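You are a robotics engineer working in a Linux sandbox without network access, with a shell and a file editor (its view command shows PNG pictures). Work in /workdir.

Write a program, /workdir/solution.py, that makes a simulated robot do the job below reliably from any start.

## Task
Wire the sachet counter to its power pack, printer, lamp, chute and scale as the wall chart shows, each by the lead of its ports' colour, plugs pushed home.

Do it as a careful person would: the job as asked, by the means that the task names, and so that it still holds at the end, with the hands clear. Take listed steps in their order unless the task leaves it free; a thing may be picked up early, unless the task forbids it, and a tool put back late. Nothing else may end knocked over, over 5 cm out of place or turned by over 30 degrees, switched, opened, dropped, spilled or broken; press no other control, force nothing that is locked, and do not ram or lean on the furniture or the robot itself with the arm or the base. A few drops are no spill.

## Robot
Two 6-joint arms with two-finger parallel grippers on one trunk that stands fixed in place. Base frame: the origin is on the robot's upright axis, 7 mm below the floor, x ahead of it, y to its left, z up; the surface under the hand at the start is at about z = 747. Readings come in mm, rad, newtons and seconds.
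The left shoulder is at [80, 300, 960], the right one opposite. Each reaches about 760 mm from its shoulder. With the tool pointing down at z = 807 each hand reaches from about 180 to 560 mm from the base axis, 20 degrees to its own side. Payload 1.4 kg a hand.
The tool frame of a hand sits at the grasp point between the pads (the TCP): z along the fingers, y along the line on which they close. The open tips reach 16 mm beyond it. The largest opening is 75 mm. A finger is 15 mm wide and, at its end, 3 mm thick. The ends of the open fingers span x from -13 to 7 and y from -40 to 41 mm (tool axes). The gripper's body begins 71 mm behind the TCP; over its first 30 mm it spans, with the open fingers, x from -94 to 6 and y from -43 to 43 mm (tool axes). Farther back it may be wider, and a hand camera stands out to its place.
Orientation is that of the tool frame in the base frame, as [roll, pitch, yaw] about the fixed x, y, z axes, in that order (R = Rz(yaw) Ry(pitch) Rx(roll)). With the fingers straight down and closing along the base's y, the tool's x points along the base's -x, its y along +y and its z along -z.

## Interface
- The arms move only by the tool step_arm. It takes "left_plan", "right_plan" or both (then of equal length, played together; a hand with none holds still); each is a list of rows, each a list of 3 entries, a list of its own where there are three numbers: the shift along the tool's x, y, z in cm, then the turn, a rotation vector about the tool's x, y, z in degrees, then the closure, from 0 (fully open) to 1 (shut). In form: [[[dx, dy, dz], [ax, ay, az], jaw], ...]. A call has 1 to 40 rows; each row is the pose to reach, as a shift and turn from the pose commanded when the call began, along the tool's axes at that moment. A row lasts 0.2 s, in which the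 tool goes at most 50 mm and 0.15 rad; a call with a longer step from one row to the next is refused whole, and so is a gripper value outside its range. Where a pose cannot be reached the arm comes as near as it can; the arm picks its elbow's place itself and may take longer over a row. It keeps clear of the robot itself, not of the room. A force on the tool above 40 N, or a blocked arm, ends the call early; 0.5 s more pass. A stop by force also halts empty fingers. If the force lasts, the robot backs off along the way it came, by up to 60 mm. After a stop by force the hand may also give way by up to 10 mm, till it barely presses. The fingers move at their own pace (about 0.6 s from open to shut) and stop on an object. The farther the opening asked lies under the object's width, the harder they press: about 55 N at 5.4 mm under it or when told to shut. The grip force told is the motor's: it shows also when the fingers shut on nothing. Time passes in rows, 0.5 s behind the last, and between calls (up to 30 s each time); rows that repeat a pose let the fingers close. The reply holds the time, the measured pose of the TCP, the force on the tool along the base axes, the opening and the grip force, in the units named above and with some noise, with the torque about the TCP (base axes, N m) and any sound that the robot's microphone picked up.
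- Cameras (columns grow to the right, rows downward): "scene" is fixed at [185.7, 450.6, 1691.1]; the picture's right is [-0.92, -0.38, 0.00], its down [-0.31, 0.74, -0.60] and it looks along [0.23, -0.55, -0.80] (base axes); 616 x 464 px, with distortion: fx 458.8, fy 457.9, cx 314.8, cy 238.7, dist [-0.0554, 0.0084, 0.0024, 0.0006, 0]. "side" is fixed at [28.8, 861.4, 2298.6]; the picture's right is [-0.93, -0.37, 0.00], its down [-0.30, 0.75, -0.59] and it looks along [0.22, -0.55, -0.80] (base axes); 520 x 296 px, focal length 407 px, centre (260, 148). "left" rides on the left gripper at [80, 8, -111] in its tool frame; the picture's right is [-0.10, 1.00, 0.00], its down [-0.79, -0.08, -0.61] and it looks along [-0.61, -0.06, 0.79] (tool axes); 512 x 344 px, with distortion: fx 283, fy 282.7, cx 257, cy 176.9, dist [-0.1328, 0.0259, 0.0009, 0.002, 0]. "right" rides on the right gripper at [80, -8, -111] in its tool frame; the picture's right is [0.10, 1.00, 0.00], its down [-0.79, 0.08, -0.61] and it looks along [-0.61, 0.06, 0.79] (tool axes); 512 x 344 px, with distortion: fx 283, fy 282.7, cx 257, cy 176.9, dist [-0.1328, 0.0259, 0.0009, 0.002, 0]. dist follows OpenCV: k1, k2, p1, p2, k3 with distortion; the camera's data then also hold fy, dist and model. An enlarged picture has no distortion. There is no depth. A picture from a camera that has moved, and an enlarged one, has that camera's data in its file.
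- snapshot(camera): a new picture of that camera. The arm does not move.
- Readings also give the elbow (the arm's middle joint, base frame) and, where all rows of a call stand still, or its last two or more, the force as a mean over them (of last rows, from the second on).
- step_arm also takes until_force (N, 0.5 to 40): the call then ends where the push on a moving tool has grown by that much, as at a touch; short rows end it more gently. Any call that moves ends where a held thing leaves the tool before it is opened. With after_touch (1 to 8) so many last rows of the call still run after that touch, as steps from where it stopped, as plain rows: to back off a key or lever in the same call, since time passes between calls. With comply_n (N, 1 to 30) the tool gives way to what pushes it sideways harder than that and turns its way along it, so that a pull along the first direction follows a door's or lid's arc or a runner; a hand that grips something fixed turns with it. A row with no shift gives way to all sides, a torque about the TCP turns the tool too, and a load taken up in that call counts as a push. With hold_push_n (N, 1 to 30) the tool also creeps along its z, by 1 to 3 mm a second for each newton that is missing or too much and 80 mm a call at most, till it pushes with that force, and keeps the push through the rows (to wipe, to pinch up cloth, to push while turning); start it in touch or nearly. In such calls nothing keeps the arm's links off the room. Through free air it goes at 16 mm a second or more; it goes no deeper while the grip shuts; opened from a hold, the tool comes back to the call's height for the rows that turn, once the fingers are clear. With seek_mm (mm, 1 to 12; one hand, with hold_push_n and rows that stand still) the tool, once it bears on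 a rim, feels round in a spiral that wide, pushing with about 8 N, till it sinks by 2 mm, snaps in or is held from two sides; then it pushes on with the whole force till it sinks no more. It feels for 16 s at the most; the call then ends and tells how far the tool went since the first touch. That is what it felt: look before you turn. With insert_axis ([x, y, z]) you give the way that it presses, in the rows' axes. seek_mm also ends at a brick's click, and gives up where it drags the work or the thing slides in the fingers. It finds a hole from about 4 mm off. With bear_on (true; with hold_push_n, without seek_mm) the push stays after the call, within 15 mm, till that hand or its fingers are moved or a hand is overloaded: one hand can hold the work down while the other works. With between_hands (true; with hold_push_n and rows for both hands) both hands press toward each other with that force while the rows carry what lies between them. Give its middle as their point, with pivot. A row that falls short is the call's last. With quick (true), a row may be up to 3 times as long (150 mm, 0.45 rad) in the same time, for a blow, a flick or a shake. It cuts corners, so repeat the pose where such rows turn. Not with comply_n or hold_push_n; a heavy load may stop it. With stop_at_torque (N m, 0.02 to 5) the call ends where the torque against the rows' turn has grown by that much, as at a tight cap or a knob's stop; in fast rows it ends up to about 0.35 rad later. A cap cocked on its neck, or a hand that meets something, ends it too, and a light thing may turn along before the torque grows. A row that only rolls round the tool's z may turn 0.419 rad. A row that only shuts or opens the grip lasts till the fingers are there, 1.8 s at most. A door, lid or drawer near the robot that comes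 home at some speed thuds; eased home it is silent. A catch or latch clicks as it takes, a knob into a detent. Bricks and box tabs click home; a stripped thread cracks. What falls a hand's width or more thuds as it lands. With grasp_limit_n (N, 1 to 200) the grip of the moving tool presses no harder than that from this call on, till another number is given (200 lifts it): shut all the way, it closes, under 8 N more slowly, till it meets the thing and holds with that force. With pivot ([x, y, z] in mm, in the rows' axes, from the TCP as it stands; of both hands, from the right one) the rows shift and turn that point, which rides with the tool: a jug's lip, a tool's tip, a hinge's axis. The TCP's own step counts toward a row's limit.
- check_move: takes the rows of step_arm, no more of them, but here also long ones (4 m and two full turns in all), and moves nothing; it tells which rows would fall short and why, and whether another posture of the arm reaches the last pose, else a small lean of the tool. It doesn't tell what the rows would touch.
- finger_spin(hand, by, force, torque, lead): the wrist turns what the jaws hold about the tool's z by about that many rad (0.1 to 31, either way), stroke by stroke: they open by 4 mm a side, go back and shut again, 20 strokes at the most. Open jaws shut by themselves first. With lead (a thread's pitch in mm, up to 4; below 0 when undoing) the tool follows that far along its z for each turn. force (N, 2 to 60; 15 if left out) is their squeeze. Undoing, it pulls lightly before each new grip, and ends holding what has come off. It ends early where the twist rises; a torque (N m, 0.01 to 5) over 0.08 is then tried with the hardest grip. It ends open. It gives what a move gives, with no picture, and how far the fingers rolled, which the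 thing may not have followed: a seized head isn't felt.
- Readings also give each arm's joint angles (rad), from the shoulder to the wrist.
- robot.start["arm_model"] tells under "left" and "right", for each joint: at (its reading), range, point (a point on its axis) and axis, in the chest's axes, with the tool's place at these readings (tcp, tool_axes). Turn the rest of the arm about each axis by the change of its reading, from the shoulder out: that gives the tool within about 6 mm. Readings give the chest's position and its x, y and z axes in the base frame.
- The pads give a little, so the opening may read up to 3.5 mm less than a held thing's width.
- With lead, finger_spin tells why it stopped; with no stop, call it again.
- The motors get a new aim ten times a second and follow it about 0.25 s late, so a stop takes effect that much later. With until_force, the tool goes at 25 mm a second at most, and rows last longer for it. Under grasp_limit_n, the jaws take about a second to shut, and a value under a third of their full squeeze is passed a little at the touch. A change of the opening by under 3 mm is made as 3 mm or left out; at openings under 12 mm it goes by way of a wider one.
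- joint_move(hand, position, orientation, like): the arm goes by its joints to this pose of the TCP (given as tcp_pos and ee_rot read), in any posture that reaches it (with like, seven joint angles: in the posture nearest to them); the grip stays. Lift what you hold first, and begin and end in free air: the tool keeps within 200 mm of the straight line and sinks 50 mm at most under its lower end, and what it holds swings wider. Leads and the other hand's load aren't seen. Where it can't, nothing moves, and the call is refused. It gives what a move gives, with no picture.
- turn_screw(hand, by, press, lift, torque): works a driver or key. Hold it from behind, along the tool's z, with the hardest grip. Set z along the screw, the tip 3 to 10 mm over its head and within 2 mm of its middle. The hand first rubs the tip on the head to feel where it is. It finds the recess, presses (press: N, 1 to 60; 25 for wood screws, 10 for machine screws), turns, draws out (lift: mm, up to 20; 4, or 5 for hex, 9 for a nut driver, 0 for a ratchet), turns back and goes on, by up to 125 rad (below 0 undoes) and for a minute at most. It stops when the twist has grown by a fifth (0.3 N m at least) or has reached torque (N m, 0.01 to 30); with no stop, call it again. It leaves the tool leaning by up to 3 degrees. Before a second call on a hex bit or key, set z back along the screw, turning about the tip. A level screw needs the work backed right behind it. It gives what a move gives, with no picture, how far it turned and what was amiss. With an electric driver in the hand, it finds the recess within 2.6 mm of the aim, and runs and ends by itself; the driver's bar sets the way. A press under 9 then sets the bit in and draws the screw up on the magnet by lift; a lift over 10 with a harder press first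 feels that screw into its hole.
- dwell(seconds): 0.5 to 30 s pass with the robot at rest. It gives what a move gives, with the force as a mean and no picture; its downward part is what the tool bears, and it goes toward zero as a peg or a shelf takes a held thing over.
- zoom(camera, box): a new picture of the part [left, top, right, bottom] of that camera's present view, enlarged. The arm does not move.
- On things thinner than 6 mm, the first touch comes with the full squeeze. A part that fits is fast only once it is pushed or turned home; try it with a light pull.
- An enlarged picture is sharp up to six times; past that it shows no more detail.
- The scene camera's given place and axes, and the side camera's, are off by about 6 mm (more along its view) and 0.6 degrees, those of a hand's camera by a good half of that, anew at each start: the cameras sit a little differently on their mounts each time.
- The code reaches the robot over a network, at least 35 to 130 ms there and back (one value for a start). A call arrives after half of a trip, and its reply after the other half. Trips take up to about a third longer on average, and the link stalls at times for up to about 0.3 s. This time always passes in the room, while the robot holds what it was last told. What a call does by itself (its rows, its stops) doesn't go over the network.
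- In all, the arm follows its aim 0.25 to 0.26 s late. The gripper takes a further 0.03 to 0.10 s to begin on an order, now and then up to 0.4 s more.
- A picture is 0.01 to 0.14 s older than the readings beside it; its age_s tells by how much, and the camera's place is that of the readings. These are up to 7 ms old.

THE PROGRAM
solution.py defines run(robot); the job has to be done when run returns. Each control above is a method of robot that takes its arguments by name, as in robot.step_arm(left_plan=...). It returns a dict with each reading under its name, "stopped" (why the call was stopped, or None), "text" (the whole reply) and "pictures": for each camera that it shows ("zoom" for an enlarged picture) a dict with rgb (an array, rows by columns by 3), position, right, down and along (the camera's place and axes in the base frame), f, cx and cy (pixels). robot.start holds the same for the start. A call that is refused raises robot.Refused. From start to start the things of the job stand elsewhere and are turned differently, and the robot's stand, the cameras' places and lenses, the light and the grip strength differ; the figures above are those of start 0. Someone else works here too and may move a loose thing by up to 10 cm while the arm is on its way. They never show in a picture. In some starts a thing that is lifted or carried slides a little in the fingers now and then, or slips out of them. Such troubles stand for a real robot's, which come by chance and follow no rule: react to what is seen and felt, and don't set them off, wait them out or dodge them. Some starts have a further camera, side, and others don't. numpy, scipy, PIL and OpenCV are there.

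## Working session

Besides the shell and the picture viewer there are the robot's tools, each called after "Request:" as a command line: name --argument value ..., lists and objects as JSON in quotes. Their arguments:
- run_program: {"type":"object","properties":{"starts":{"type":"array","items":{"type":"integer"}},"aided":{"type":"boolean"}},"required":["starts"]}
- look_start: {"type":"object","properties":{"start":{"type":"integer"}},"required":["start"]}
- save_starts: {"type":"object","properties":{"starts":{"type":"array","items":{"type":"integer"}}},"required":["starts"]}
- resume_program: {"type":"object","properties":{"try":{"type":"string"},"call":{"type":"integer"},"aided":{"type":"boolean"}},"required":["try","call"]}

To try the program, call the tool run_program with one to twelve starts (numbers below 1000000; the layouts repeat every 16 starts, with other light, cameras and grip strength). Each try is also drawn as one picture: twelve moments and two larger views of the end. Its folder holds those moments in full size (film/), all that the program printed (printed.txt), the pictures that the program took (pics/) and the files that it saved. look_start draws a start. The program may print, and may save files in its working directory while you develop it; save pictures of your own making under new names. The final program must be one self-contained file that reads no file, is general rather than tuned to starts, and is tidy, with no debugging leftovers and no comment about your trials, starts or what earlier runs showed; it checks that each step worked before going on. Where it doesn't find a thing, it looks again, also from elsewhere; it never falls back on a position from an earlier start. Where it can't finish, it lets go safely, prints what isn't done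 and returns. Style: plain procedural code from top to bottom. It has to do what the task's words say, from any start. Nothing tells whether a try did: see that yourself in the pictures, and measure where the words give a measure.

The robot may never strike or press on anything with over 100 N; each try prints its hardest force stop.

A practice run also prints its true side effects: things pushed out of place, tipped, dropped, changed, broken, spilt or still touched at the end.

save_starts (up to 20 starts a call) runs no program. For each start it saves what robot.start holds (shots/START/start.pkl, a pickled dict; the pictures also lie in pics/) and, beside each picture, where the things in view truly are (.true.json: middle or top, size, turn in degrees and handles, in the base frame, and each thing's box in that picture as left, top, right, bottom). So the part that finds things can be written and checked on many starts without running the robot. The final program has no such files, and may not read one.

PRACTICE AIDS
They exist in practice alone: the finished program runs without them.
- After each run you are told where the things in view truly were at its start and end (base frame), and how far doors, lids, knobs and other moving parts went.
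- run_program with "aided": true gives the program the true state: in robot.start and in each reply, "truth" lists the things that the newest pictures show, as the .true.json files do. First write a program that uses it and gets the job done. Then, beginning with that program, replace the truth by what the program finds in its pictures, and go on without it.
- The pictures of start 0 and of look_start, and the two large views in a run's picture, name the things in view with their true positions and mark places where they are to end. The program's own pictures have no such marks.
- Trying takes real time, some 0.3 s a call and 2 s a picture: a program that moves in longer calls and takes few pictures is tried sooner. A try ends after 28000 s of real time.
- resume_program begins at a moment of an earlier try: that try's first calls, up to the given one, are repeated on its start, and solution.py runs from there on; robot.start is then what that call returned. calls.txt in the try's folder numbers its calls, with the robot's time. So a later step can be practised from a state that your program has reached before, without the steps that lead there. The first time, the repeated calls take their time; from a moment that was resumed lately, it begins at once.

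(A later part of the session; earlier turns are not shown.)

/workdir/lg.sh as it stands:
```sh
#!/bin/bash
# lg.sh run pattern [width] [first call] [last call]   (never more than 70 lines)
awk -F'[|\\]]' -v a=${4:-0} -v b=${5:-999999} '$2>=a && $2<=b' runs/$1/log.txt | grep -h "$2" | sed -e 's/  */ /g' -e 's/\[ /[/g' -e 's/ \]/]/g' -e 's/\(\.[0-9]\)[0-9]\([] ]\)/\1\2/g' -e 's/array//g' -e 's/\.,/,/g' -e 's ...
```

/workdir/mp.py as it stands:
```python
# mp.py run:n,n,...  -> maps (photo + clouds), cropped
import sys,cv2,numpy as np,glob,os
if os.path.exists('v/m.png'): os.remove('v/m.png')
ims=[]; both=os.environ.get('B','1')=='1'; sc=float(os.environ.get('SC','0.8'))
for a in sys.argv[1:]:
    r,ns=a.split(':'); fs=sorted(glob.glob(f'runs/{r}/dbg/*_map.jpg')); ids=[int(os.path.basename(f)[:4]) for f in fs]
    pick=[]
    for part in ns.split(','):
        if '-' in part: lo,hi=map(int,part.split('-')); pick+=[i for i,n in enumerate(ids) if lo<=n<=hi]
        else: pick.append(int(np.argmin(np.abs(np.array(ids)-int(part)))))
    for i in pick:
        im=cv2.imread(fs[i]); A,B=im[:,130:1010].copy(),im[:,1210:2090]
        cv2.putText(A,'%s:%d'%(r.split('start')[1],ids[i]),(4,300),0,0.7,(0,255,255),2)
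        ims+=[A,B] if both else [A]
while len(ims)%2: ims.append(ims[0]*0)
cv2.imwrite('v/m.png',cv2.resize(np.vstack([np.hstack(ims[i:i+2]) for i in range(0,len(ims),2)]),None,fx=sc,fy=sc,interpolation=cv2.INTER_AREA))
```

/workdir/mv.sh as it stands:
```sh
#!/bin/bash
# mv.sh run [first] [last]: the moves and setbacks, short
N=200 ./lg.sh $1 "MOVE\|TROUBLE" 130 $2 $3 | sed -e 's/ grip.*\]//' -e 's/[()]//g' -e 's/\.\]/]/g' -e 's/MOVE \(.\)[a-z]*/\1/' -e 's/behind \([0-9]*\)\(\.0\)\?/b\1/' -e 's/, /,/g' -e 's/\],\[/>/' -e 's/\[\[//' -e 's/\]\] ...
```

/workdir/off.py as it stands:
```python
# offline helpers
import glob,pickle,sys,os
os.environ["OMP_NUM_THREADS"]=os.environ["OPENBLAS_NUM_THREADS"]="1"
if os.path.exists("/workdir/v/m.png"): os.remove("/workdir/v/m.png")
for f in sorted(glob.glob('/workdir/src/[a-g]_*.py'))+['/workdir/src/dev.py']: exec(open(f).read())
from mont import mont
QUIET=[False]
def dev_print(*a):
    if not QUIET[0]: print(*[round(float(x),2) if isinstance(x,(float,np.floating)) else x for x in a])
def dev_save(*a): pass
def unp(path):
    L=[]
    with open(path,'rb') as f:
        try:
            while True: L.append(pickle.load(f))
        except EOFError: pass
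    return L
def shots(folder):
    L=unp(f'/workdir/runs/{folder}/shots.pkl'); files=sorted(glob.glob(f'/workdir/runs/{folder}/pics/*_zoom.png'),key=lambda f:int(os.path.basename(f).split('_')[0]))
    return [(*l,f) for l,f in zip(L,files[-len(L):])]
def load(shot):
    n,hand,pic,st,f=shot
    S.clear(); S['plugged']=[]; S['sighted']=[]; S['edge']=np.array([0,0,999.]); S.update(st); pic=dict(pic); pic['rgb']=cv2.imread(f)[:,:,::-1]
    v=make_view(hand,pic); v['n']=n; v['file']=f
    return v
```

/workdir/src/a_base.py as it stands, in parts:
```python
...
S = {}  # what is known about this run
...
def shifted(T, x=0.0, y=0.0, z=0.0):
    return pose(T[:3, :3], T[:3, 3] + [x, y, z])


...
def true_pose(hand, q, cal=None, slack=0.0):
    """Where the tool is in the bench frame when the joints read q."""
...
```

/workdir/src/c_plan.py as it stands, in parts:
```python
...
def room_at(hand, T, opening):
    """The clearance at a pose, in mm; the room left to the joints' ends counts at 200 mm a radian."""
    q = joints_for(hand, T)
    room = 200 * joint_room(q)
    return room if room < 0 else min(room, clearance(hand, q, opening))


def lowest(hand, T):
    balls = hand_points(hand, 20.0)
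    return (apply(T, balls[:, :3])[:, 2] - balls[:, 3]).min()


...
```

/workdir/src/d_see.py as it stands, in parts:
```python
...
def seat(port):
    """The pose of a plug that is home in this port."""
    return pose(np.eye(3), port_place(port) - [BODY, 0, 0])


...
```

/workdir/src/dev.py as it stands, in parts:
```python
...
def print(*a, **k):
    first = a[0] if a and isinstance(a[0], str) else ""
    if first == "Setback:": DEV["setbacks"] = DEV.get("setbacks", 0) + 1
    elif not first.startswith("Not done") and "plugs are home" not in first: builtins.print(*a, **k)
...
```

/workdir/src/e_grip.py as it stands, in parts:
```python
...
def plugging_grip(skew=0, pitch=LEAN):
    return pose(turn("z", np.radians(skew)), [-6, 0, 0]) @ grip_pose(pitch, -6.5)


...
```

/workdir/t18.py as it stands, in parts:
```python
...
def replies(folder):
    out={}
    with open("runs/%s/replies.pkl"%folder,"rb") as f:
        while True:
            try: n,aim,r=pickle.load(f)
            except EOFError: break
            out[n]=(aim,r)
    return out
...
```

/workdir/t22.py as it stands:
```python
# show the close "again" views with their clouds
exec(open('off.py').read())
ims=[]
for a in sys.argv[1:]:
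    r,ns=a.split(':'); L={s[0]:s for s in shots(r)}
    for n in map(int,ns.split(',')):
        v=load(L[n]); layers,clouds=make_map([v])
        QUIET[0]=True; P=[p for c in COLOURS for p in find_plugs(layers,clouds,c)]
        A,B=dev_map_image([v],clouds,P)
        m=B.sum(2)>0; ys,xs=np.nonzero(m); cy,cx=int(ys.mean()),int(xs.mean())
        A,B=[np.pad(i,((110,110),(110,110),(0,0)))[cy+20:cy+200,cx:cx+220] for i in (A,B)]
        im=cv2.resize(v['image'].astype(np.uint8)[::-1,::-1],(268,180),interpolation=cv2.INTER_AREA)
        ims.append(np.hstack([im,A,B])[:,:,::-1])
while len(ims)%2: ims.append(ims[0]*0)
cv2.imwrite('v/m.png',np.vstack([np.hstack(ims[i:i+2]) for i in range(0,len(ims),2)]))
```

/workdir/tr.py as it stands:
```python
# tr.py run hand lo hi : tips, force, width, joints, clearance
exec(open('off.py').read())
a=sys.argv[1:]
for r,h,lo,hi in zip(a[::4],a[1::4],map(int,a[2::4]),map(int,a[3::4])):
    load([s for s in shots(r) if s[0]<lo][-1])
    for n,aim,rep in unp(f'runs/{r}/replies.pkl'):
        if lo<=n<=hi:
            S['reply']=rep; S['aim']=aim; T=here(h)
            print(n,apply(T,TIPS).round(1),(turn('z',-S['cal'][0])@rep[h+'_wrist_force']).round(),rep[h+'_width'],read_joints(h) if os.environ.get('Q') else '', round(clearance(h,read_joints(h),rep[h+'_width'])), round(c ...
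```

```bash
cd /workdir && ./lg.sh 023_start0 "check\|held\|TROUBLE" 200 94 200 | head -8; Q=1 python3 tr.py 023_start0 right 103 112; for s in 0 1 6 8 10 12; do grep -B4 "askew" runs/023_start$s/log.txt | grep "held" | cut -c1-120; done;  ./lg.sh 023_start9 "check\|>>\|TROUBLE\|seated" 220 1130 1261 | head -24; ./lg.sh 023_start9 "stopped" 120; B=0 SC=0.7 python3 mp.py 023_start12:103,471-849,942-1300
```

```text
[107] TROUBLE no clear way for the right arm
[189] TROUBLE no clear way for the right arm
103 [-124.5 -293.3  -32.3] [-0.  0. -1.] 29.1 [0.31 0.29 2.6  0.32 2.31 1.57] 47 49
104 [-124.2 -293.1  -32.9] [-1. -1.  2.] 29.1 [0.32 0.3  2.6  0.31 2.32 1.57] 46 48
105 [-124.4 -293.7  -33.3] [-0.  1.  4.] 29.1 [0.31 0.3  2.61 0.3  2.32 1.58] 46 42
106 [-123.2 -292.8  -33.1] [-1.  1.  6.] 16.0 [0.31 0.29 2.61 0.28 2.32 1.57] 46 42
107 [-125.6 -293.3   25.7] [ 0. -0. -2.] 16.0 [0.32 0.03 2.55 0.6  2.32 1.57] 45 48
108 [-124.9 -292.6   25.7] [ 0.  0. -0.] 16.0 [0.32 0.03 2.55 0.6  2.32 1.57] 45 45
109 [-124.8 -292.3   25.7] [ 0. -1.  0.] 16.0 [0.32 0.03 2.55 0.6  2.32 1.57] 45 45
110 [-124.6 -292.5   13.7] [0. 0. 1.] 16.0 [0.32 0.08 2.57 0.54 2.32 1.57] 45 45
111 [-124.9 -293.    -1.4] [-0. -0.  0.] 16.0 [0.32 0.14 2.59 0.45 2.32 1.57] 45 44
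112 [-123.8 -292.9  -16.6] [0. 0. 2.] 16.0 [0.31 0.21 2.61 0.36 2.32 1.57] 46 44
[836.8|757]   held [ 0.04 -6.26  0.98  4.56 -0.1   3.54] 16.0
[1147.0|1032]   held [ 0.51 -7.75  1.75  2.38  0.53  2.66] 16.0
[517.0|435]   held [-0.1  -4.08 -0.72  2.4  -0.    1.38] 16.0
[1111.0|963]   held [ 0.19 -4.58 -0.63  3.17  0.08  0.61] 16.0
[966.7|853]   held [-0.47 -5.66 -0.44  3.04  0.12  1.54] 15.9
[238.9|209]   held [-0.53 -6.27  0.31  3.18 -0.18  3.08] 16.2
[1229.9|1003]   held [-0.09 -4.77 -0.26  3.77  0.15  1.51] 16.3
[1381.8|1128]   held [ 0.24 -5.43 -0.65  3.37  0.27  0.63] 16.0
[1191] >> ['heard: snap', 'stopped in row 2 (left hand): the force on the tool passed its limit at 40 N (the readings are from after the stop); the commanded pose is now the measured one']
[1194] check left hand would fall short: row 14, 15, 16, 17, 18 (row 14: joint 4 at its end (1 is at the shoulder); short by 7.0 mm and 0.0 rad; no clear posture reaches the last pose from here; it does with the t [20, 2
[1195] check left hand would fall short: row 13, 14, 15, 16, 17, 18 (row 13: joint 4 at its end (1 is at the shoulder); short by 14.0 mm and 0.017 rad; no clear posture reaches the last pose from here; it does wit [20, 2
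[1196] check left hand would fall short: row 14, 15, 16, 17, 18 (row 14: joint 4 at its end (1 is at the shoulder); short by 18.0 mm and 0.017 rad; no clear posture reaches the last pose from here; it does with th [26, 3
[1197] check left hand would fall short: row 12, 13, 14, 15, 16, 17, 18 (row 12: joint 4 at its end (1 is at the shoulder); short by 10.0 mm and 0.017 rad; no clear posture reaches the last pose from here; it does [26, 3
[1198] check left hand would fall short: row 15, 16, 17, 18 (row 15: joint 4 at its end (1 is at the shoulder); short by 21.0 mm and 0.017 rad; no clear posture reaches the last pose from here; it does with the to [14, 1
[1199] check left hand would fall short: row 11, 12, 13, 14, 15, 16, 17, 18 (row 11: joint 4 at its end (1 is at the shoulder); short by 11.0 mm and 0.017 rad; no clear posture reaches the last pose from here; it [32, 51
[1200] check left hand would fall short: row 10, 11, 12, 13, 14, 15, 16, 17, 18 (row 10: joint 4 at its end (1 is at the shoulder); short by 6.0 mm and 0.0 rad; no clear posture reaches the last pose from here; it [20, 2
[1201] check left hand would fall short: row 8, 9, 10, 11, 12, 13, 14, 15, 16, 17, 18 (row 8: joint 4 at its end (1 is at the shoulder); short by 11.0 mm and 0.017 rad; no clear posture reaches the last pose from [14, 16
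[1201] TROUBLE no clear way for the left arm
[1206] check left hand would fall short: row 8, 9, 10, 11, 12, 13, 14 (row 8: joint 4 at its end (1 is at the shoulder); short by 9.0 mm and 0.0 rad; no clear posture reaches the last pose from here; it does with [70, 82
[1207] check left hand would fall short: row 9, 10, 11, 12, 13, 14 (row 9: joint 4 at its end (1 is at the shoulder); short by 21.0 mm and 0.017 rad; no clear posture reaches the last pose from here; it does with [69, 64
[1208] check left hand would fall short: row 6, 7, 8, 9, 10, 11, 12, 13, 14 (row 6: joint 4 at its end (1 is at the shoulder); short by 15.0 mm and 0.017 rad; no clear posture reaches the last pose from here; it d [78, 8
[1209] check left hand would fall short: row 7, 8, 9, 10, 11, 12, 13, 14 (row 7: joint 4 at its end (1 is at the shoulder); short by 12.0 mm and 0.0 rad; no clear posture reaches the last pose from here; it does w [70, 8
[1210] check left hand would fall short: row 5, 6, 7, 8, 9, 10, 11, 12, 13, 14 (row 5: joint 4 at its end (1 is at the shoulder); short by 10.0 mm and 0.0 rad; no clear posture reaches the last pose from here; it [78, 82
[1211] check left hand would fall short: row 9, 10, 11, 12, 13, 14 (row 9: joint 4 at its end (1 is at the shoulder); short by 11.0 mm and 0.017 rad; no clear posture reaches the last pose from here; it does with [71, 67
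[1212] check left hand would fall short: row 4, 5, 6, 7, 8, 9, 10, 11, 12, 13, 14 (row 4: joint 4 at its end (1 is at the shoulder); short by 4.0 mm and 0.0 rad; no clear posture reaches the last pose from here; i [78, 7
[1213] check left hand would fall short: row 4, 5, 6, 7, 8, 9, 10, 11, 12, 13, 14 (row 4: joint 4 at its end (1 is at the shoulder); short by 15.0 mm and 0.0 rad; no clear posture reaches the last pose from here; [79, 83
[1214] check left hand would fall short: row 10, 11, 12, 13, 14 (row 10: joint 4 at its end (1 is at the shoulder); short by 21.0 mm and 0.017 rad; no clear posture reaches the last pose from here; it does with th [63, 5
[1215] check left hand would fall short: row 3, 4, 5, 6, 7, 8, 9, 10, 11, 12, 13, 14 (row 3: joint 4 at its end (1 is at the shoulder); short by 13.0 mm and 0.0 rad; no clear posture reaches the last pose from her [71, 7
[1215] TROUBLE no clear way for the left arm
[1216] >> ['left hand out of reach, approached as far as the arm can: row 15 (row 15: joint 4 at its end (1 is at the shoulder); short by 5.0 mm and 0.017 rad)']
[1227] seated 7 0.3 [1.19, 1.2, 1.2, 0.4]
[1235] seated 4 1.5 [1.12, 1.13, 1.03, 0.5]
[1191] >> ['heard: snap', 'stopped in row 2 (left hand): the force on the tool passed its limit at 40 N (the readings ar
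```

View /workdir/v/m.png

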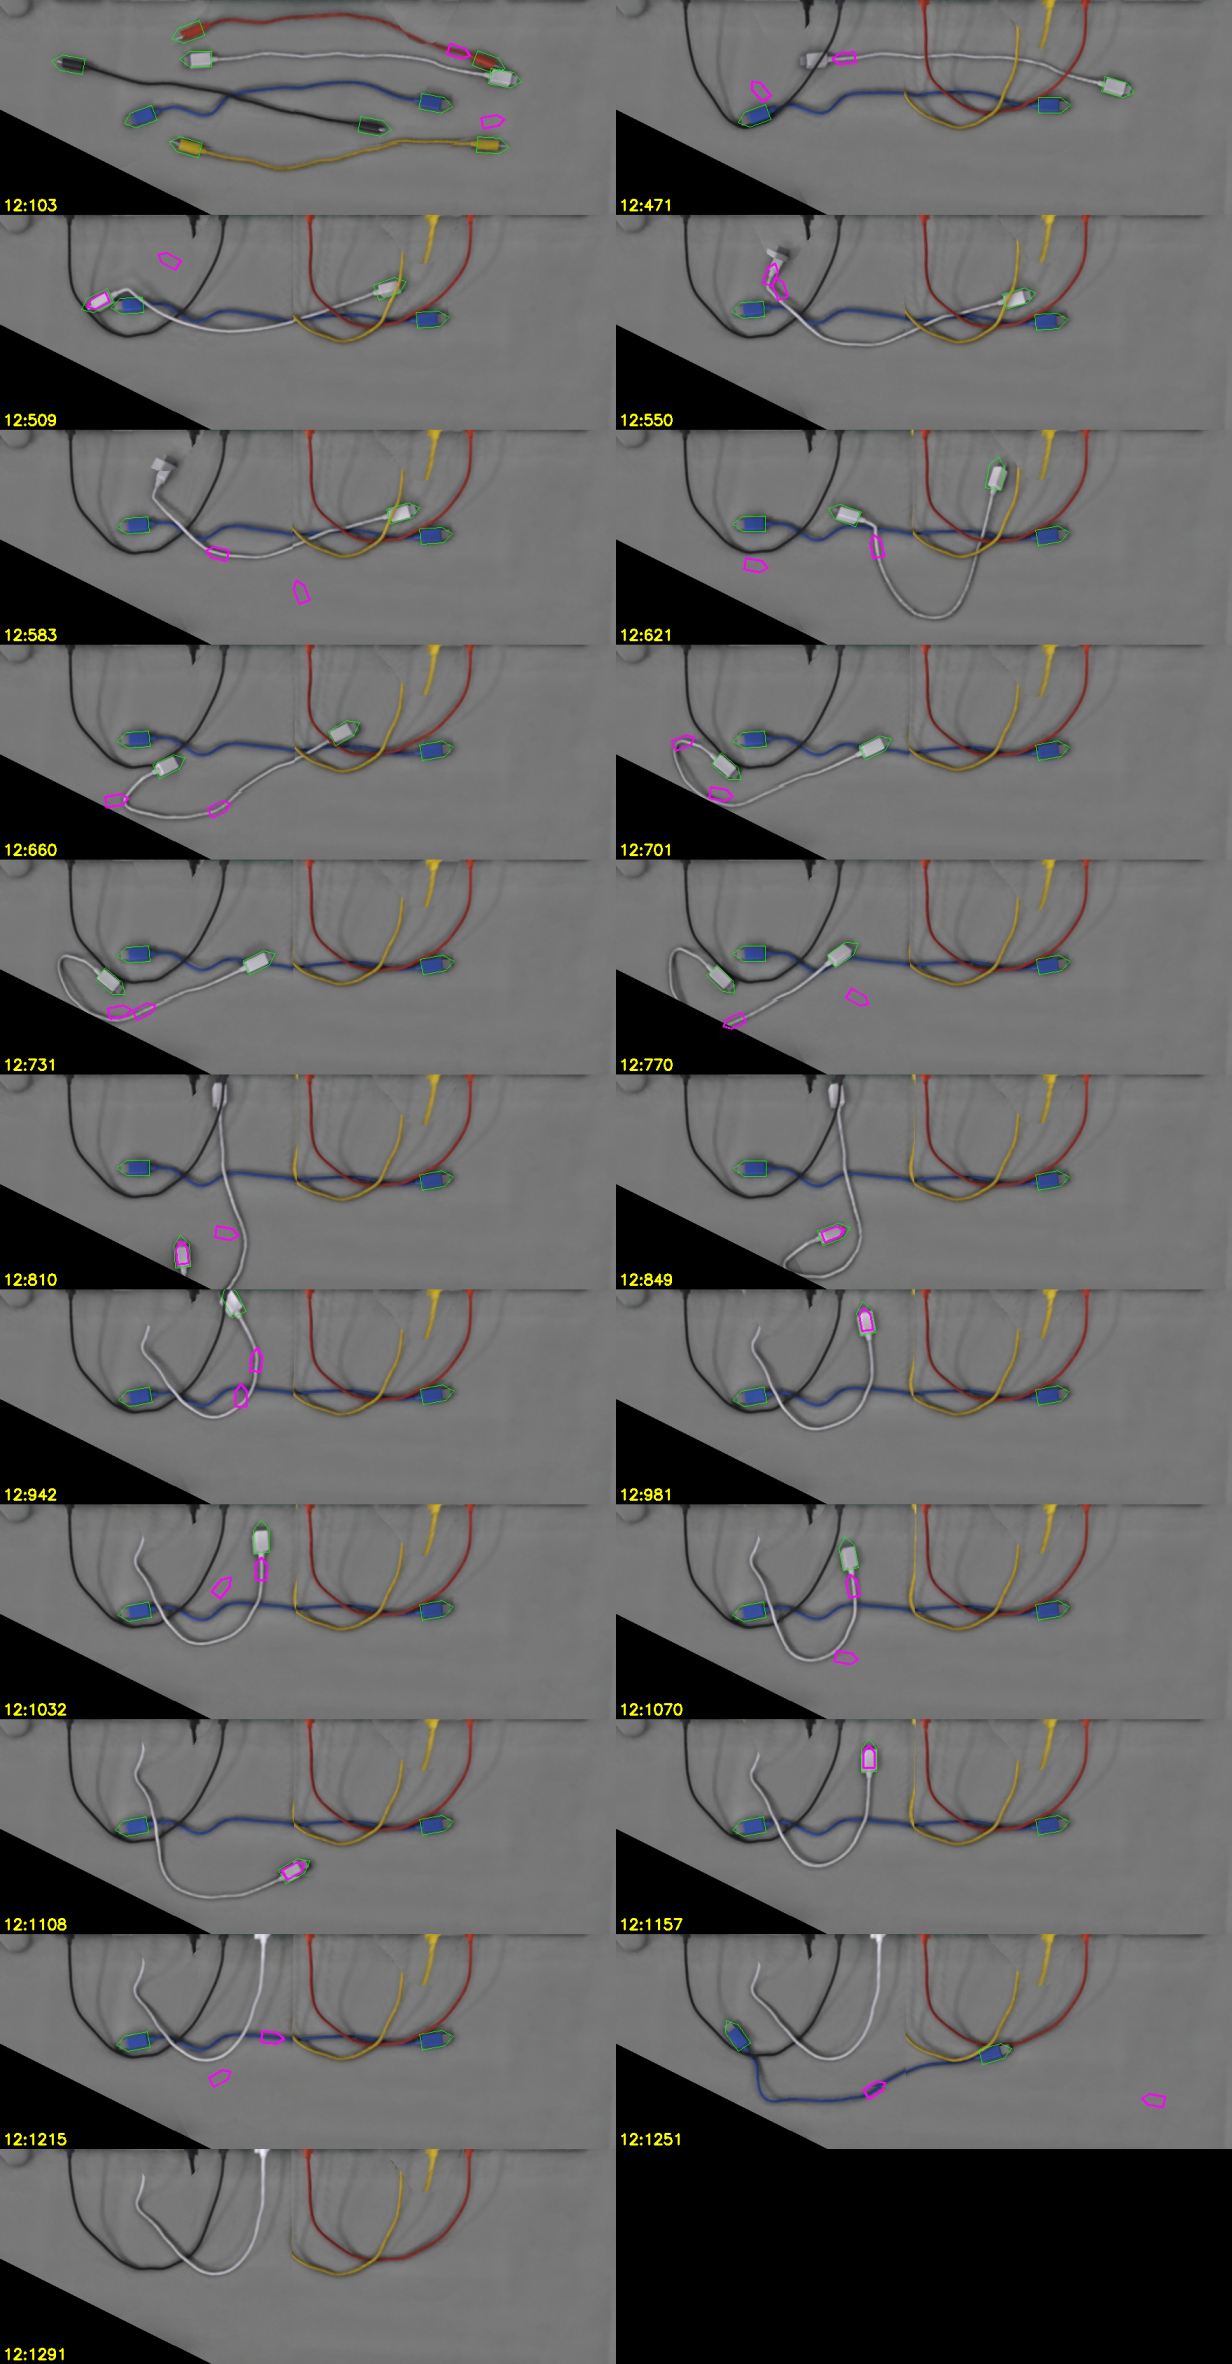

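```bash
cd /workdir && python3 tr.py 023_start9 left 1189 1194; ./mv.sh 023_start13 540 790; ./lg.sh 023_start13 "down\|shut" 60 540 750 | tr '\n' ' '; ./mv.sh 023_start9 780 960;  ./mv.sh 023_start11 230 300; ./mv.sh 023_start4 545 620; python3 t22.py 023_start9:793,821,849,916 023_start11:238,266; cat > t36.py <<'EOF'
exec(open('off.py').read())
r='023_start0'; load([s for s in shots(r) if s[0]<107][-1]); h='right'
for n,aim,rep in unp(f'runs/{r}/replies.pkl'):
    if n==107: S['aim']=aim; S['reply']=rep
for x in (-55,-45,-35,-25): print(x,[round(room_at(h,shifted(seat(9)@plugging_grip(),x=x,z=z),17)) for z in (0,12,24,36,50,70,100)])
print(lowest(h,shifted(seat(9)@plugging_grip(),z=24)),lowest(h,true_pose(h,S['aim'][h])))
EOF
cp v/m.png v/a.png; python3 t36.py
```

```text
1189 [-24.6  52.    0.2] [-17.   2.  -1.] 15.8  -16 -94
1190 [-24.6  52.4   0.5] [-19.   1.  -2.] 15.8  -17 -90
1191 [-27.3  50.2  -3.8] [-1.  0.  1.] 15.8  -16 -90
1192 [-27.3  50.1  -3.7] [-2.  0.  0.] 29.0  -16 -91
1193 [-187.6   88.4    6.3] [1. 0. 0.] 29.0  42 13

[547] r blue 4 b285 -98,-327,109>-88,-382,120 80  ! MISS blue lead
[580] r blue 4 b225 -118,-271,112>-111,-332,100 89  ! MISS blue lead
[613] l black 5 b0 -191,218,115>-150,315,80 94 
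[648] l black 5 b0 -151,322,85 0 
[697] r blue 4 b225 -119,-273,110>-171,-382,100 106  ! MISS blue lead
[728] r blue 4 b315 -91,-356,103>-75,-395,100 111  ! MISS blue lead
[768] l black 0 b210 -148,123,-98>-174,247,-100 85 
[556] down [0.0 0.5 0.0 -0.1 0.4 0.9] [557] shut 0.0 -1.0 [589] down [-0.1 0.1 -0.1 -1.4 -0.5 0.4] [590] shut 0.1 -0.52 [620] down [-0.4 -0.2 -0.1 -1.0 -0.0 1.9] [621] shut 11.9 -0.75 [661] down [-0.9 0.2 0.1 -0.0 -0.5 -0.0] [662] shut 11.8 0.68 [704] down [-0.6 0.4 0.2 -1.1 -1.0 0.4] [705] shut 0.1 -0.3 [741] down [0.2 0.5 0.1 -2.9 -1.0 0.7] [744] down [0.0 -0.4 0.2 1.8 0.8 0.8] [745] shut 0.0 -1.57 
[788] l white 6 b0 -94,213,45 4  ! white MOVED
[816] l white 6 b0 -94,213,45>-70,165,0 30  ! white MOVED
[844] l white 6 b0 -94,213,45 32  ! white MOVED
[872] l white 6 b135 -171,105,66>-178,73,60 45 
[911] l white 6 b0 -128,197,70 25  ! white MOVED
[939] l white 6 b0 -128,196,70>-150,65,40 46 

[233] r red 3 b0 -65,-167,35 0  ! red MOVED
[261] r red 3 b0 -65,-169,35 28  ! red MOVED
[289] r red 3 b0 -64,-167,35>-210,15,80 32 

[548] l white 6 b0 -110,238,90 0  ! no room to take white lead
[580] l white 6 b0 -111,237,90 29  ! no room to take white lead
[612] l white 6 b0 -111,237,90>-90,165,20 36 
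-55 [-17, -16, -16, -16, -5, 15, 43]
-45 [-7, -7, -6, -6, -5, 15, 33]
-35 [3, 3, 3, 4, 4, 15, 23]
-25 [13, 13, 13, 13, 13, 13, 13]
17.5 23.748115539717304
```

View /workdir/v/a.png

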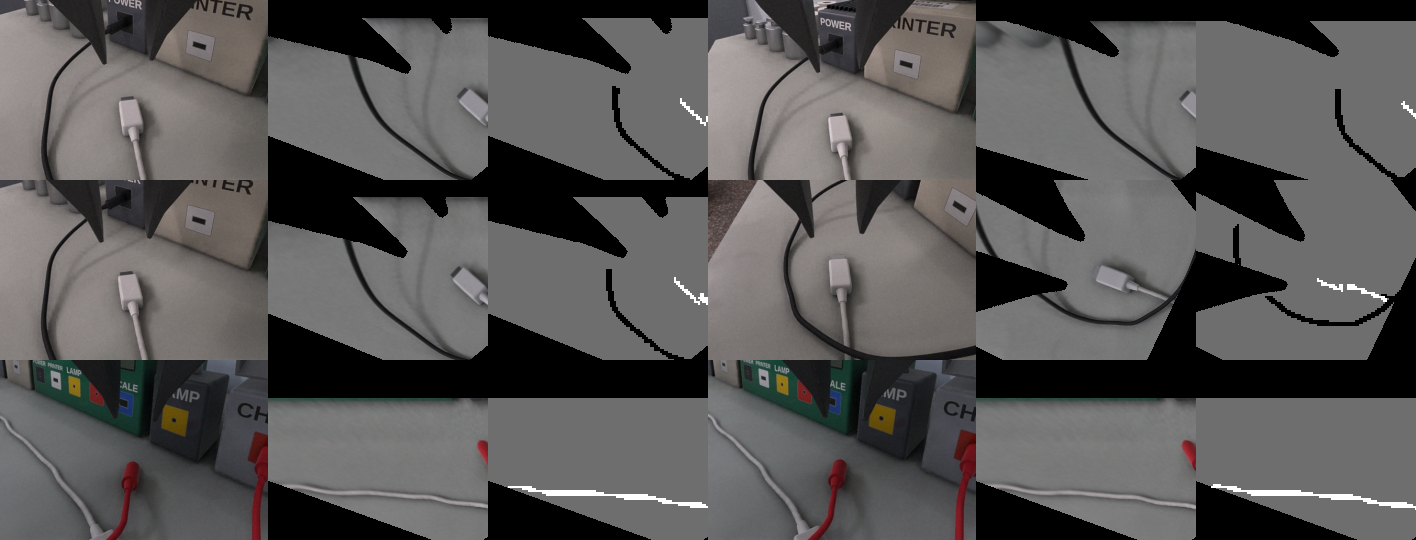

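```bash
cd /workdir && wc -l src/*.py && cat src/a_base.py
```

```text
   341 src/a_base.py
   347 src/b_cal.py
   148 src/c_plan.py
   251 src/d_see.py
    78 src/dev.py
    52 src/e1.py
    48 src/e2.py
    33 src/e3.py
    20 src/e4.py
    88 src/e5.py
    34 src/e6.py
     8 src/e7.py
    69 src/e8.py
    67 src/e9.py
   314 src/e_grip.py
   276 src/f_plan.py
    33 src/kin0.py
    87 src/mot0.py
    90 src/vis0.py
     6 src/x1.py
  2390 total
"""Wires the sachet counter to its five devices, each by the lead of its ports' colour.

Lengths are in mm. Most poses are given in the bench frame: its origin is the counter's middle
port, x points into the devices, y to the left and z up. The joint readings are some degrees
off, so both arms are first calibrated against the port plates, and every grasp and every
insertion is then guided by the hand's own camera.
"""
import itertools

import cv2
import numpy as np
from scipy.ndimage import uniform_filter
from scipy.optimize import least_squares
from scipy.sparse.csgraph import dijkstra
from scipy.spatial import cKDTree
from scipy.spatial.distance import cdist
from scipy.spatial.transform import Rotation
from scipy.special import ndtr

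# The robot.
SIDE = {"left": 1.0, "right": -1.0}
UPPER_ARM, FOREARM, WRIST_LINK, FOREARM_BEND = 264.0, 252.24, 74.0, 0.24017
WRIST = np.array([-44.0, 0.0, -166.3])
JOINT_MIN = np.array([-2.583, -1.535, 0.45, -1.535, 0.035, -2.059])
JOINT_MAX = np.array([3.019, 2.059, 3.054, 1.535, 3.106, 2.059])
FRICTION = np.array([0.0045, 0.013, 0.011, 0.012, 0.009, 0.008])  # lag of each joint, rad
STIFFNESS = np.array([80.0, 80.0, 80.0, 10.0, 10.0, 10.0]) * 1000  # of each joint, N mm / rad
GIVE = np.array([0.15, 0.07, 0.07, 0.02, 0.02, 0.02])  # the share of that bending which the readings miss
STRAIN = 0.42  # a joint that stays farther from its aim counts as blocked, rad
OPEN, EMPTY = 75.0, 0.6
FINGER_TIP = (6.0, 1.85, 15.6)  # x, y beyond the pad, z
FINGER = [(16, -5, 3), (-3, -26, 8), (-30, -58, 20), (-50, -94, 28), (-65, -94, 28)]  # z, x, thickness
TRUNK_FRONT, TRUNK_MIDDLE, TRUNK_HALF = 156.0, 821.0, 37.0  # the shelf that carries the arms
WIDE = (40, 0, 472, 290)

# The devices.
COLOURS = ["black", "white", "yellow", "red", "blue"]  # the chart's order, left to right on the counter
DEVICES = ["power pack", "printer", "lamp", "chute", "scale"]
PORT_PITCH = 50.0
PLATE = 14.35  # half the side of a port's plate
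HOLE = {"black": (3.7, 3.7, 3.7), "white": (7.0, 3.15, 0.3), "yellow": (2.6, 2.6, 2.6),
        "red": (2.6, 2.6, 2.6), "blue": (6.8, 5.0, 0.3)}  # half width, half height, corner radius
HUE = {"yellow": 47, "red": 2, "blue": 222}
TABLE = -40.0
WEIGHTS = (-40.0, 42.0)  # the check weights stand beyond this x, and this far left of the power pack's port
MAP_CORNER = np.array([-310.0, -540.0])

# The plugs, in a frame at the middle of the body with x towards the pin.
BODY, BOOT, RADIUS, CORNER, BOOT_RADII = 14.0, 10.0, 6.5, 2.0, (2.8, 4.1)
PIN_SECTION = {"black": (2.75, 2.75, 2.75), "white": (6.1, 2.25, 0.3), "yellow": (1.75, 1.75, 1.75),
               "red": (1.75, 1.75, 1.75), "blue": (5.9, 4.1, 0.3)}
PIN = {"black": 10.0, "white": 9.0, "yellow": 14.0, "red": 14.0, "blue": 13.0}
WIDTH = {"black": 13.0, "white": 17.0, "yellow": 13.0, "red": 13.0, "blue": 17.0}
CONTRAST = {"black": 1.0, "white": 0.32, "yellow": 1.1, "red": 1.0, "blue": 0.8}  # against the table, as a log ratio
CORD = 2.0  # radius
LEAD = 425.0  # from plug to plug
HANG = 190.0  # the length over which a plugged cord comes down to the table
STEP = 5.0
LEAN = 42.0  # the hand's pitch for plugging in: less, and it meets the counter; more, the table
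TIPS = np.array([2.0, 0.0, 14.0])
KNUCKLE = np.array([-92.0, 0.0, -71.0])  # the part of the hand that comes nearest to the counter
LIFT = 62.0
SKEWS = (0, 12, -12, 24, -24)  # how far the hand may be turned from a plug, which the closing fingers bring into line
TILTS = [(0, 0), (15, 0), (-15, 0), (30, 0), (0, 12), (0, -12), (0, 22), (0, -22), (20, 22), (20, -22)]  # pitch, roll

# The calibration vector: the bench's yaw and place, each port's y and, for each hand, six
# joint offsets, the turn of its camera and the play of its first joint.
PORT_Y = 4
HAND_AT = {"left": 14, "right": 24}
PRIOR = np.r_[0.5, [200.0] * 3, [0.01] * 5, [4.0] * 5, ([0.04] * 6 + [0.004] * 3 + [0.002]) * 2]

S = {}  # what is known about this run


class Trouble(Exception):
    """A step did not work."""


# ---------------------------------------------------------------- geometry

def turn(axis, angle):
    c, s = np.cos(angle), np.sin(angle)
    return np.array({"x": [[1, 0, 0], [0, c, -s], [0, s, c]],
                     "y": [[c, 0, s], [0, 1, 0], [-s, 0, c]],
                     "z": [[c, -s, 0], [s, c, 0], [0, 0, 1]]}[axis])


def pose(rotation, place):
    T = np.eye(4)
    T[:3, :3], T[:3, 3] = rotation, place
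    return T


def inv(T):
    return pose(T[:3, :3].T, -T[:3, :3].T @ T[:3, 3])


def apply(T, points):
    return np.asarray(points) @ T[:3, :3].T + T[:3, 3]


def nudge(T, step):
    """T turned about its own origin by step[:3] and shifted by step[3:]."""
    return pose(cv2.Rodrigues(np.array(step[:3], float))[0] @ T[:3, :3], T[:3, 3] + step[3:])


def gap(T, start):
    """The nudge that takes start to T."""
    return np.r_[Rotation.from_matrix(T[:3, :3] @ start[:3, :3].T).as_rotvec(), T[:3, 3] - start[:3, 3]]


def shifted(T, x=0.0, y=0.0, z=0.0):
    return pose(T[:3, :3], T[:3, 3] + [x, y, z])


def tool(heading, pitch, place):
    """A tool pose; pitch is the forward lean of the fingers from straight down. Degrees."""
    return pose(turn("z", np.radians(heading)) @ turn("y", np.pi - np.radians(pitch)), place)


def wrap(degrees):
    return (degrees + 180) % 360 - 180


def bearing(vectors):
    return np.degrees(np.arctan2(vectors[..., 1], vectors[..., 0]))


def box_distance(y, z, half_y, half_z, radius):
    u, v = np.abs(y) - half_y + radius, np.abs(z) - half_z + radius
    return np.hypot(np.maximum(u, 0), np.maximum(v, 0)) + np.minimum(np.maximum(u, v), 0) - radius


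# ---------------------------------------------------------------- the arms

def forward(hand, q):
    s = SIDE[hand]
    swing = turn("z", -s * q[0])
    angles = np.array([q[1], q[1] + q[2] - FOREARM_BEND, q[1] + q[2] + q[3]])
    links = np.array([UPPER_ARM, FOREARM, WRIST_LINK])
    wrist = swing @ [20 + links @ np.sin(angles), 0, links @ np.cos(angles)]
    R = swing @ turn("y", angles[2]) @ turn("x", -s * (q[4] - np.pi / 2)) @ turn("z", -s * q[5])
    return pose(R, wrist + [60, 300 * s, 960] - R @ WRIST)


def inverse(hand, T):
    """The joint angles for a base-frame pose; beyond the reach, the elbow comes out straight."""
    s = SIDE[hand]
    wrist = apply(T, WRIST) - [60, 300 * s, 960]
    swing = np.arctan2(wrist[1], wrist[0])
    R = turn("z", -swing) @ T[:3, :3]
    lean = np.arctan2(R[0, 2], R[2, 2]) % (2 * np.pi)
    x = np.hypot(wrist[0], wrist[1]) - 20 - WRIST_LINK * np.sin(lean)
    z = wrist[2] - WRIST_LINK * np.cos(lean)
    bend = np.arccos(np.clip((x * x + z * z - UPPER_ARM ** 2 - FOREARM ** 2) / (2 * UPPER_ARM * FOREARM), -1, 1))
    upper = np.arctan2(x, z) - np.arctan2(FOREARM * np.sin(bend), UPPER_ARM + FOREARM * np.cos(bend))
    return np.array([-s * swing, upper, bend + FOREARM_BEND, lean - upper - bend - FOREARM_BEND,
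                     np.pi / 2 + s * np.arcsin(R[1, 2]), -s * np.arctan2(R[1, 0], R[1, 1])])


def joint_room(q):
    return min((q - JOINT_MIN).min(), (JOINT_MAX - q).min())


def read_pose(hand):
    reply = S["reply"]
    return pose(Rotation.from_euler("xyz", reply[hand + "_ee_rot"]).as_matrix(), reply[hand + "_tcp_pos"])


def read_joints(hand):
    return inverse(hand, read_pose(hand))


def bench_in_base(cal):
    return pose(turn("z", cal[0]), cal[1:4])


def sag(q):
    """How far the arm's own weight bends it beyond the readings."""
    upper, fore, lean = q[1], q[1] + q[2] - FOREARM_BEND, q[1] + q[2] + q[3]
    wrist = np.sin(lean) * (1 + np.sin(q[4])) / 2 - 0.2 * np.cos(lean)
    elbow = 0.3 * wrist + np.sin(fore)
    return np.array([0, 0.0055 * (elbow + 1.5 * np.sin(upper)), 0.0055 * elbow, 0.008 * wrist, 0, 0])


def true_pose(hand, q, cal=None, slack=0.0):
    """Where the tool is in the bench frame when the joints read q."""
    cal = S["cal"] if cal is None else cal
    own = cal[HAND_AT[hand]:]
    q = q + own[:6] + sag(q)
    q[0] -= own[9] * slack
    return inv(bench_in_base(cal)) @ forward(hand, q)


def joints_for(hand, T):
    """The readings at which the tool is at the bench-frame pose T."""
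    q = inverse(hand, bench_in_base(S["cal"]) @ T) - S["cal"][HAND_AT[hand]:][:6]
    return q - sag(q)


def slopes(hand, q, point):
    """How the tool turns, and how a point of it moves, with each joint."""
    offset = pose(np.eye(3), point)
    T = true_pose(hand, q) @ offset
    return np.array([gap(true_pose(hand, q + 1e-5 * step) @ offset, T) / 1e-5 for step in np.eye(6)]).T


def here(hand):
    q = read_joints(hand)
    lag = S["aim"][hand] - q
    return true_pose(hand, q - GIVE * (lag - np.clip(lag, -FRICTION, FRICTION)), slack=S["slack"][hand])


def camera_mount(hand, cal=None):
    """The camera in the tool frame."""
    own = (S["cal"] if cal is None else cal)[HAND_AT[hand]:]
    R, tip = cv2.Rodrigues(own[6:9].copy())[0], np.array([FINGER_TIP[0], 0, FINGER_TIP[2]])
    return pose(R, tip - R @ tip) @ S["mount"][hand]


def take_reply(reply):
    before = {hand: read_joints(hand)[0] for hand in SIDE}
    S["reply"] = reply
    S["snaps"] += "snap" in reply["text"]
    if "pop" in reply["text"]:
        S["snapped"], S["suspect"] = set(), list(S["plugged"])
    for hand in SIDE:
        moved = read_joints(hand)[0] - before[hand]
        S["slack"][hand] = np.clip(S["slack"][hand] + moved / 0.003, -1, 1)
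    dev_reply(reply)  # DEV


def rows_for(hand, path):
    start, rows, spin = inv(forward(hand, S["aim"][hand])), [], np.zeros(3)
    for q in path:
        step = gap(start @ forward(hand, q), np.eye(4))
        spin = step[:3] if step[:3] @ spin > -1 else step[:3] * (1 - 2 * np.pi / np.linalg.norm(step[:3]))
        rows.append([list(step[3:] / 10), list(np.degrees(spin)), 1 - S["opening"][hand] / OPEN])
    return rows


def play(hand, path):
    """Sends the arm through a list of joint aims; tells whether it went through them all."""
    for first in range(0, len(path), 20):
        part = path[first:first + 20]
        reply = S["robot"].step_arm(**{hand + "_plan": rows_for(hand, part)})
        S["aim"][hand] = part[-1]
        take_reply(reply)
        if S["reply"]["stopped"] or "out of reach" in S["reply"]["text"]:
            S["aim"][hand] = read_joints(hand)
            S["stopped"].add(hand)
            return False
    return True


def go(hand, path):
    if min(joint_room(q) for q in path) < -0.01 or not play(hand, path):
        raise Trouble("the %s arm did not get through" % hand)


def between(hand, q0, q1, mm=25.0, rad=0.11):
    """Rows from q0 to q1, straight in the joints."""
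    count = 1
    while True:
        path = [q0 + (q1 - q0) * k / count for k in range(count + 1)]
        poses = [forward(hand, q) for q in path]
        steps = np.array([gap(b, a) for a, b in zip(poses, poses[1:])])
        excess = max(np.linalg.norm(steps[:, 3:], axis=1).max() / mm, np.linalg.norm(steps[:, :3], axis=1).max() / rad)
        if excess <= 1:
            return path[1:]
        count = int(count * excess) + 1


def straight(hand, start, goal, mm=25.0, rad=0.11):
    """Rows along a straight line between two bench-frame poses."""
    step = gap(goal, start)
    count = int(max(np.linalg.norm(step[3:]) / mm, np.linalg.norm(step[:3]) / rad)) + 1
    return [joints_for(hand, nudge(start, step * k / count)) for k in range(1, count + 1)]


def glide(hand, goal, mm=25.0):
    go(hand, straight(hand, true_pose(hand, S["aim"][hand]), goal, mm))


def steer(hand, goal, point):
    """One move of a point of the tool to a nearby pose.

    A joint sticks until its aim is well ahead and then jumps, so each one either stays or makes
    at least that jump. How far the joints trail their aims is learnt on the way.
    """
    q, offset, weight = read_joints(hand), pose(np.eye(3), point), np.array([45, 45, 45, 1, 1, 1])
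    J, miss = weight[:, None] * slopes(hand, q, point), weight * gap(goal @ offset, here(hand) @ offset)
    scatter = (0.25 * FRICTION * np.linalg.norm(J, axis=0)) ** 2
    options = []
    for moving in list(itertools.product((0, 1), repeat=6))[1:]:
        step = np.linalg.lstsq(J * moving, miss, rcond=None)[0]
        options.append(np.sign(step) * np.maximum(np.abs(step), 0.7 * FRICTION) * moving)
    step = min(options, key=lambda step: np.sum((J @ step - miss) ** 2) + scatter @ (step != 0))
    sides, trail = ((step > 0).astype(int), np.arange(6)), S["trail"][hand]
    aim = q + step + np.sign(step) * trail[sides]
    go(hand, between(hand, S["aim"][hand], aim, max(4.0, np.linalg.norm(miss[3:]) / 5)))
    lag = np.clip((aim - read_joints(hand)) * np.sign(step), 0.3 * FRICTION, 2.2 * FRICTION)
    dev_print("    steer", (step * 1000).round(), ((read_joints(hand) - q) * 1000).round(), gap(here(hand) @ offset, goal @ offset) * [57, 57, 57, 1, 1, 1])  # DEV
    return sides, (lag - trail[sides]) * (step != 0)


def settle(hand, goal, point, within, tries=5):
    """Brings a point of the tool to its place in a nearby pose, in free air."""
    for _ in range(tries):
        if np.linalg.norm((apply(goal, point) - apply(here(hand), point)) / within) < 1:
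            break
        sides, surprise = steer(hand, goal, point)
        S["trail"][hand][sides] += 0.3 * surprise


def press(hand, T, point, force, rows=2):
    """Strains the joints so that the tool keeps the pose T while a point of it presses with a force, in N."""
    q = joints_for(hand, T)
    strain = (1 + GIVE) * (slopes(hand, q, point)[3:].T @ force) / STIFFNESS
    aim = q + strain * STRAIN / max(STRAIN, np.abs(strain).max())
    return play(hand, between(hand, S["aim"][hand], aim, 18.0) + [aim] * rows)


def press_harder(hand, force):
    """Lets the robot itself raise the push towards the devices, beyond what strained joints may give."""
    forwards = true_pose(hand, S["aim"][hand])[0, :3]
    rows = rows_for(hand, [S["aim"][hand]] * 15)
    take_reply(S["robot"].step_arm(**{hand + "_plan": rows}, hold_push_n=force, insert_axis=list(forwards)))
    S["stopped"].add(hand)


def felt_push(hand):
    return -(turn("z", -S["cal"][0]) @ S["reply"][hand + "_wrist_force"])[0]


def set_fingers(hand, opening):
    S["opening"][hand] = opening
    play(hand, [S["aim"][hand]] * 2)
    return S["reply"][hand + "_width"]
```

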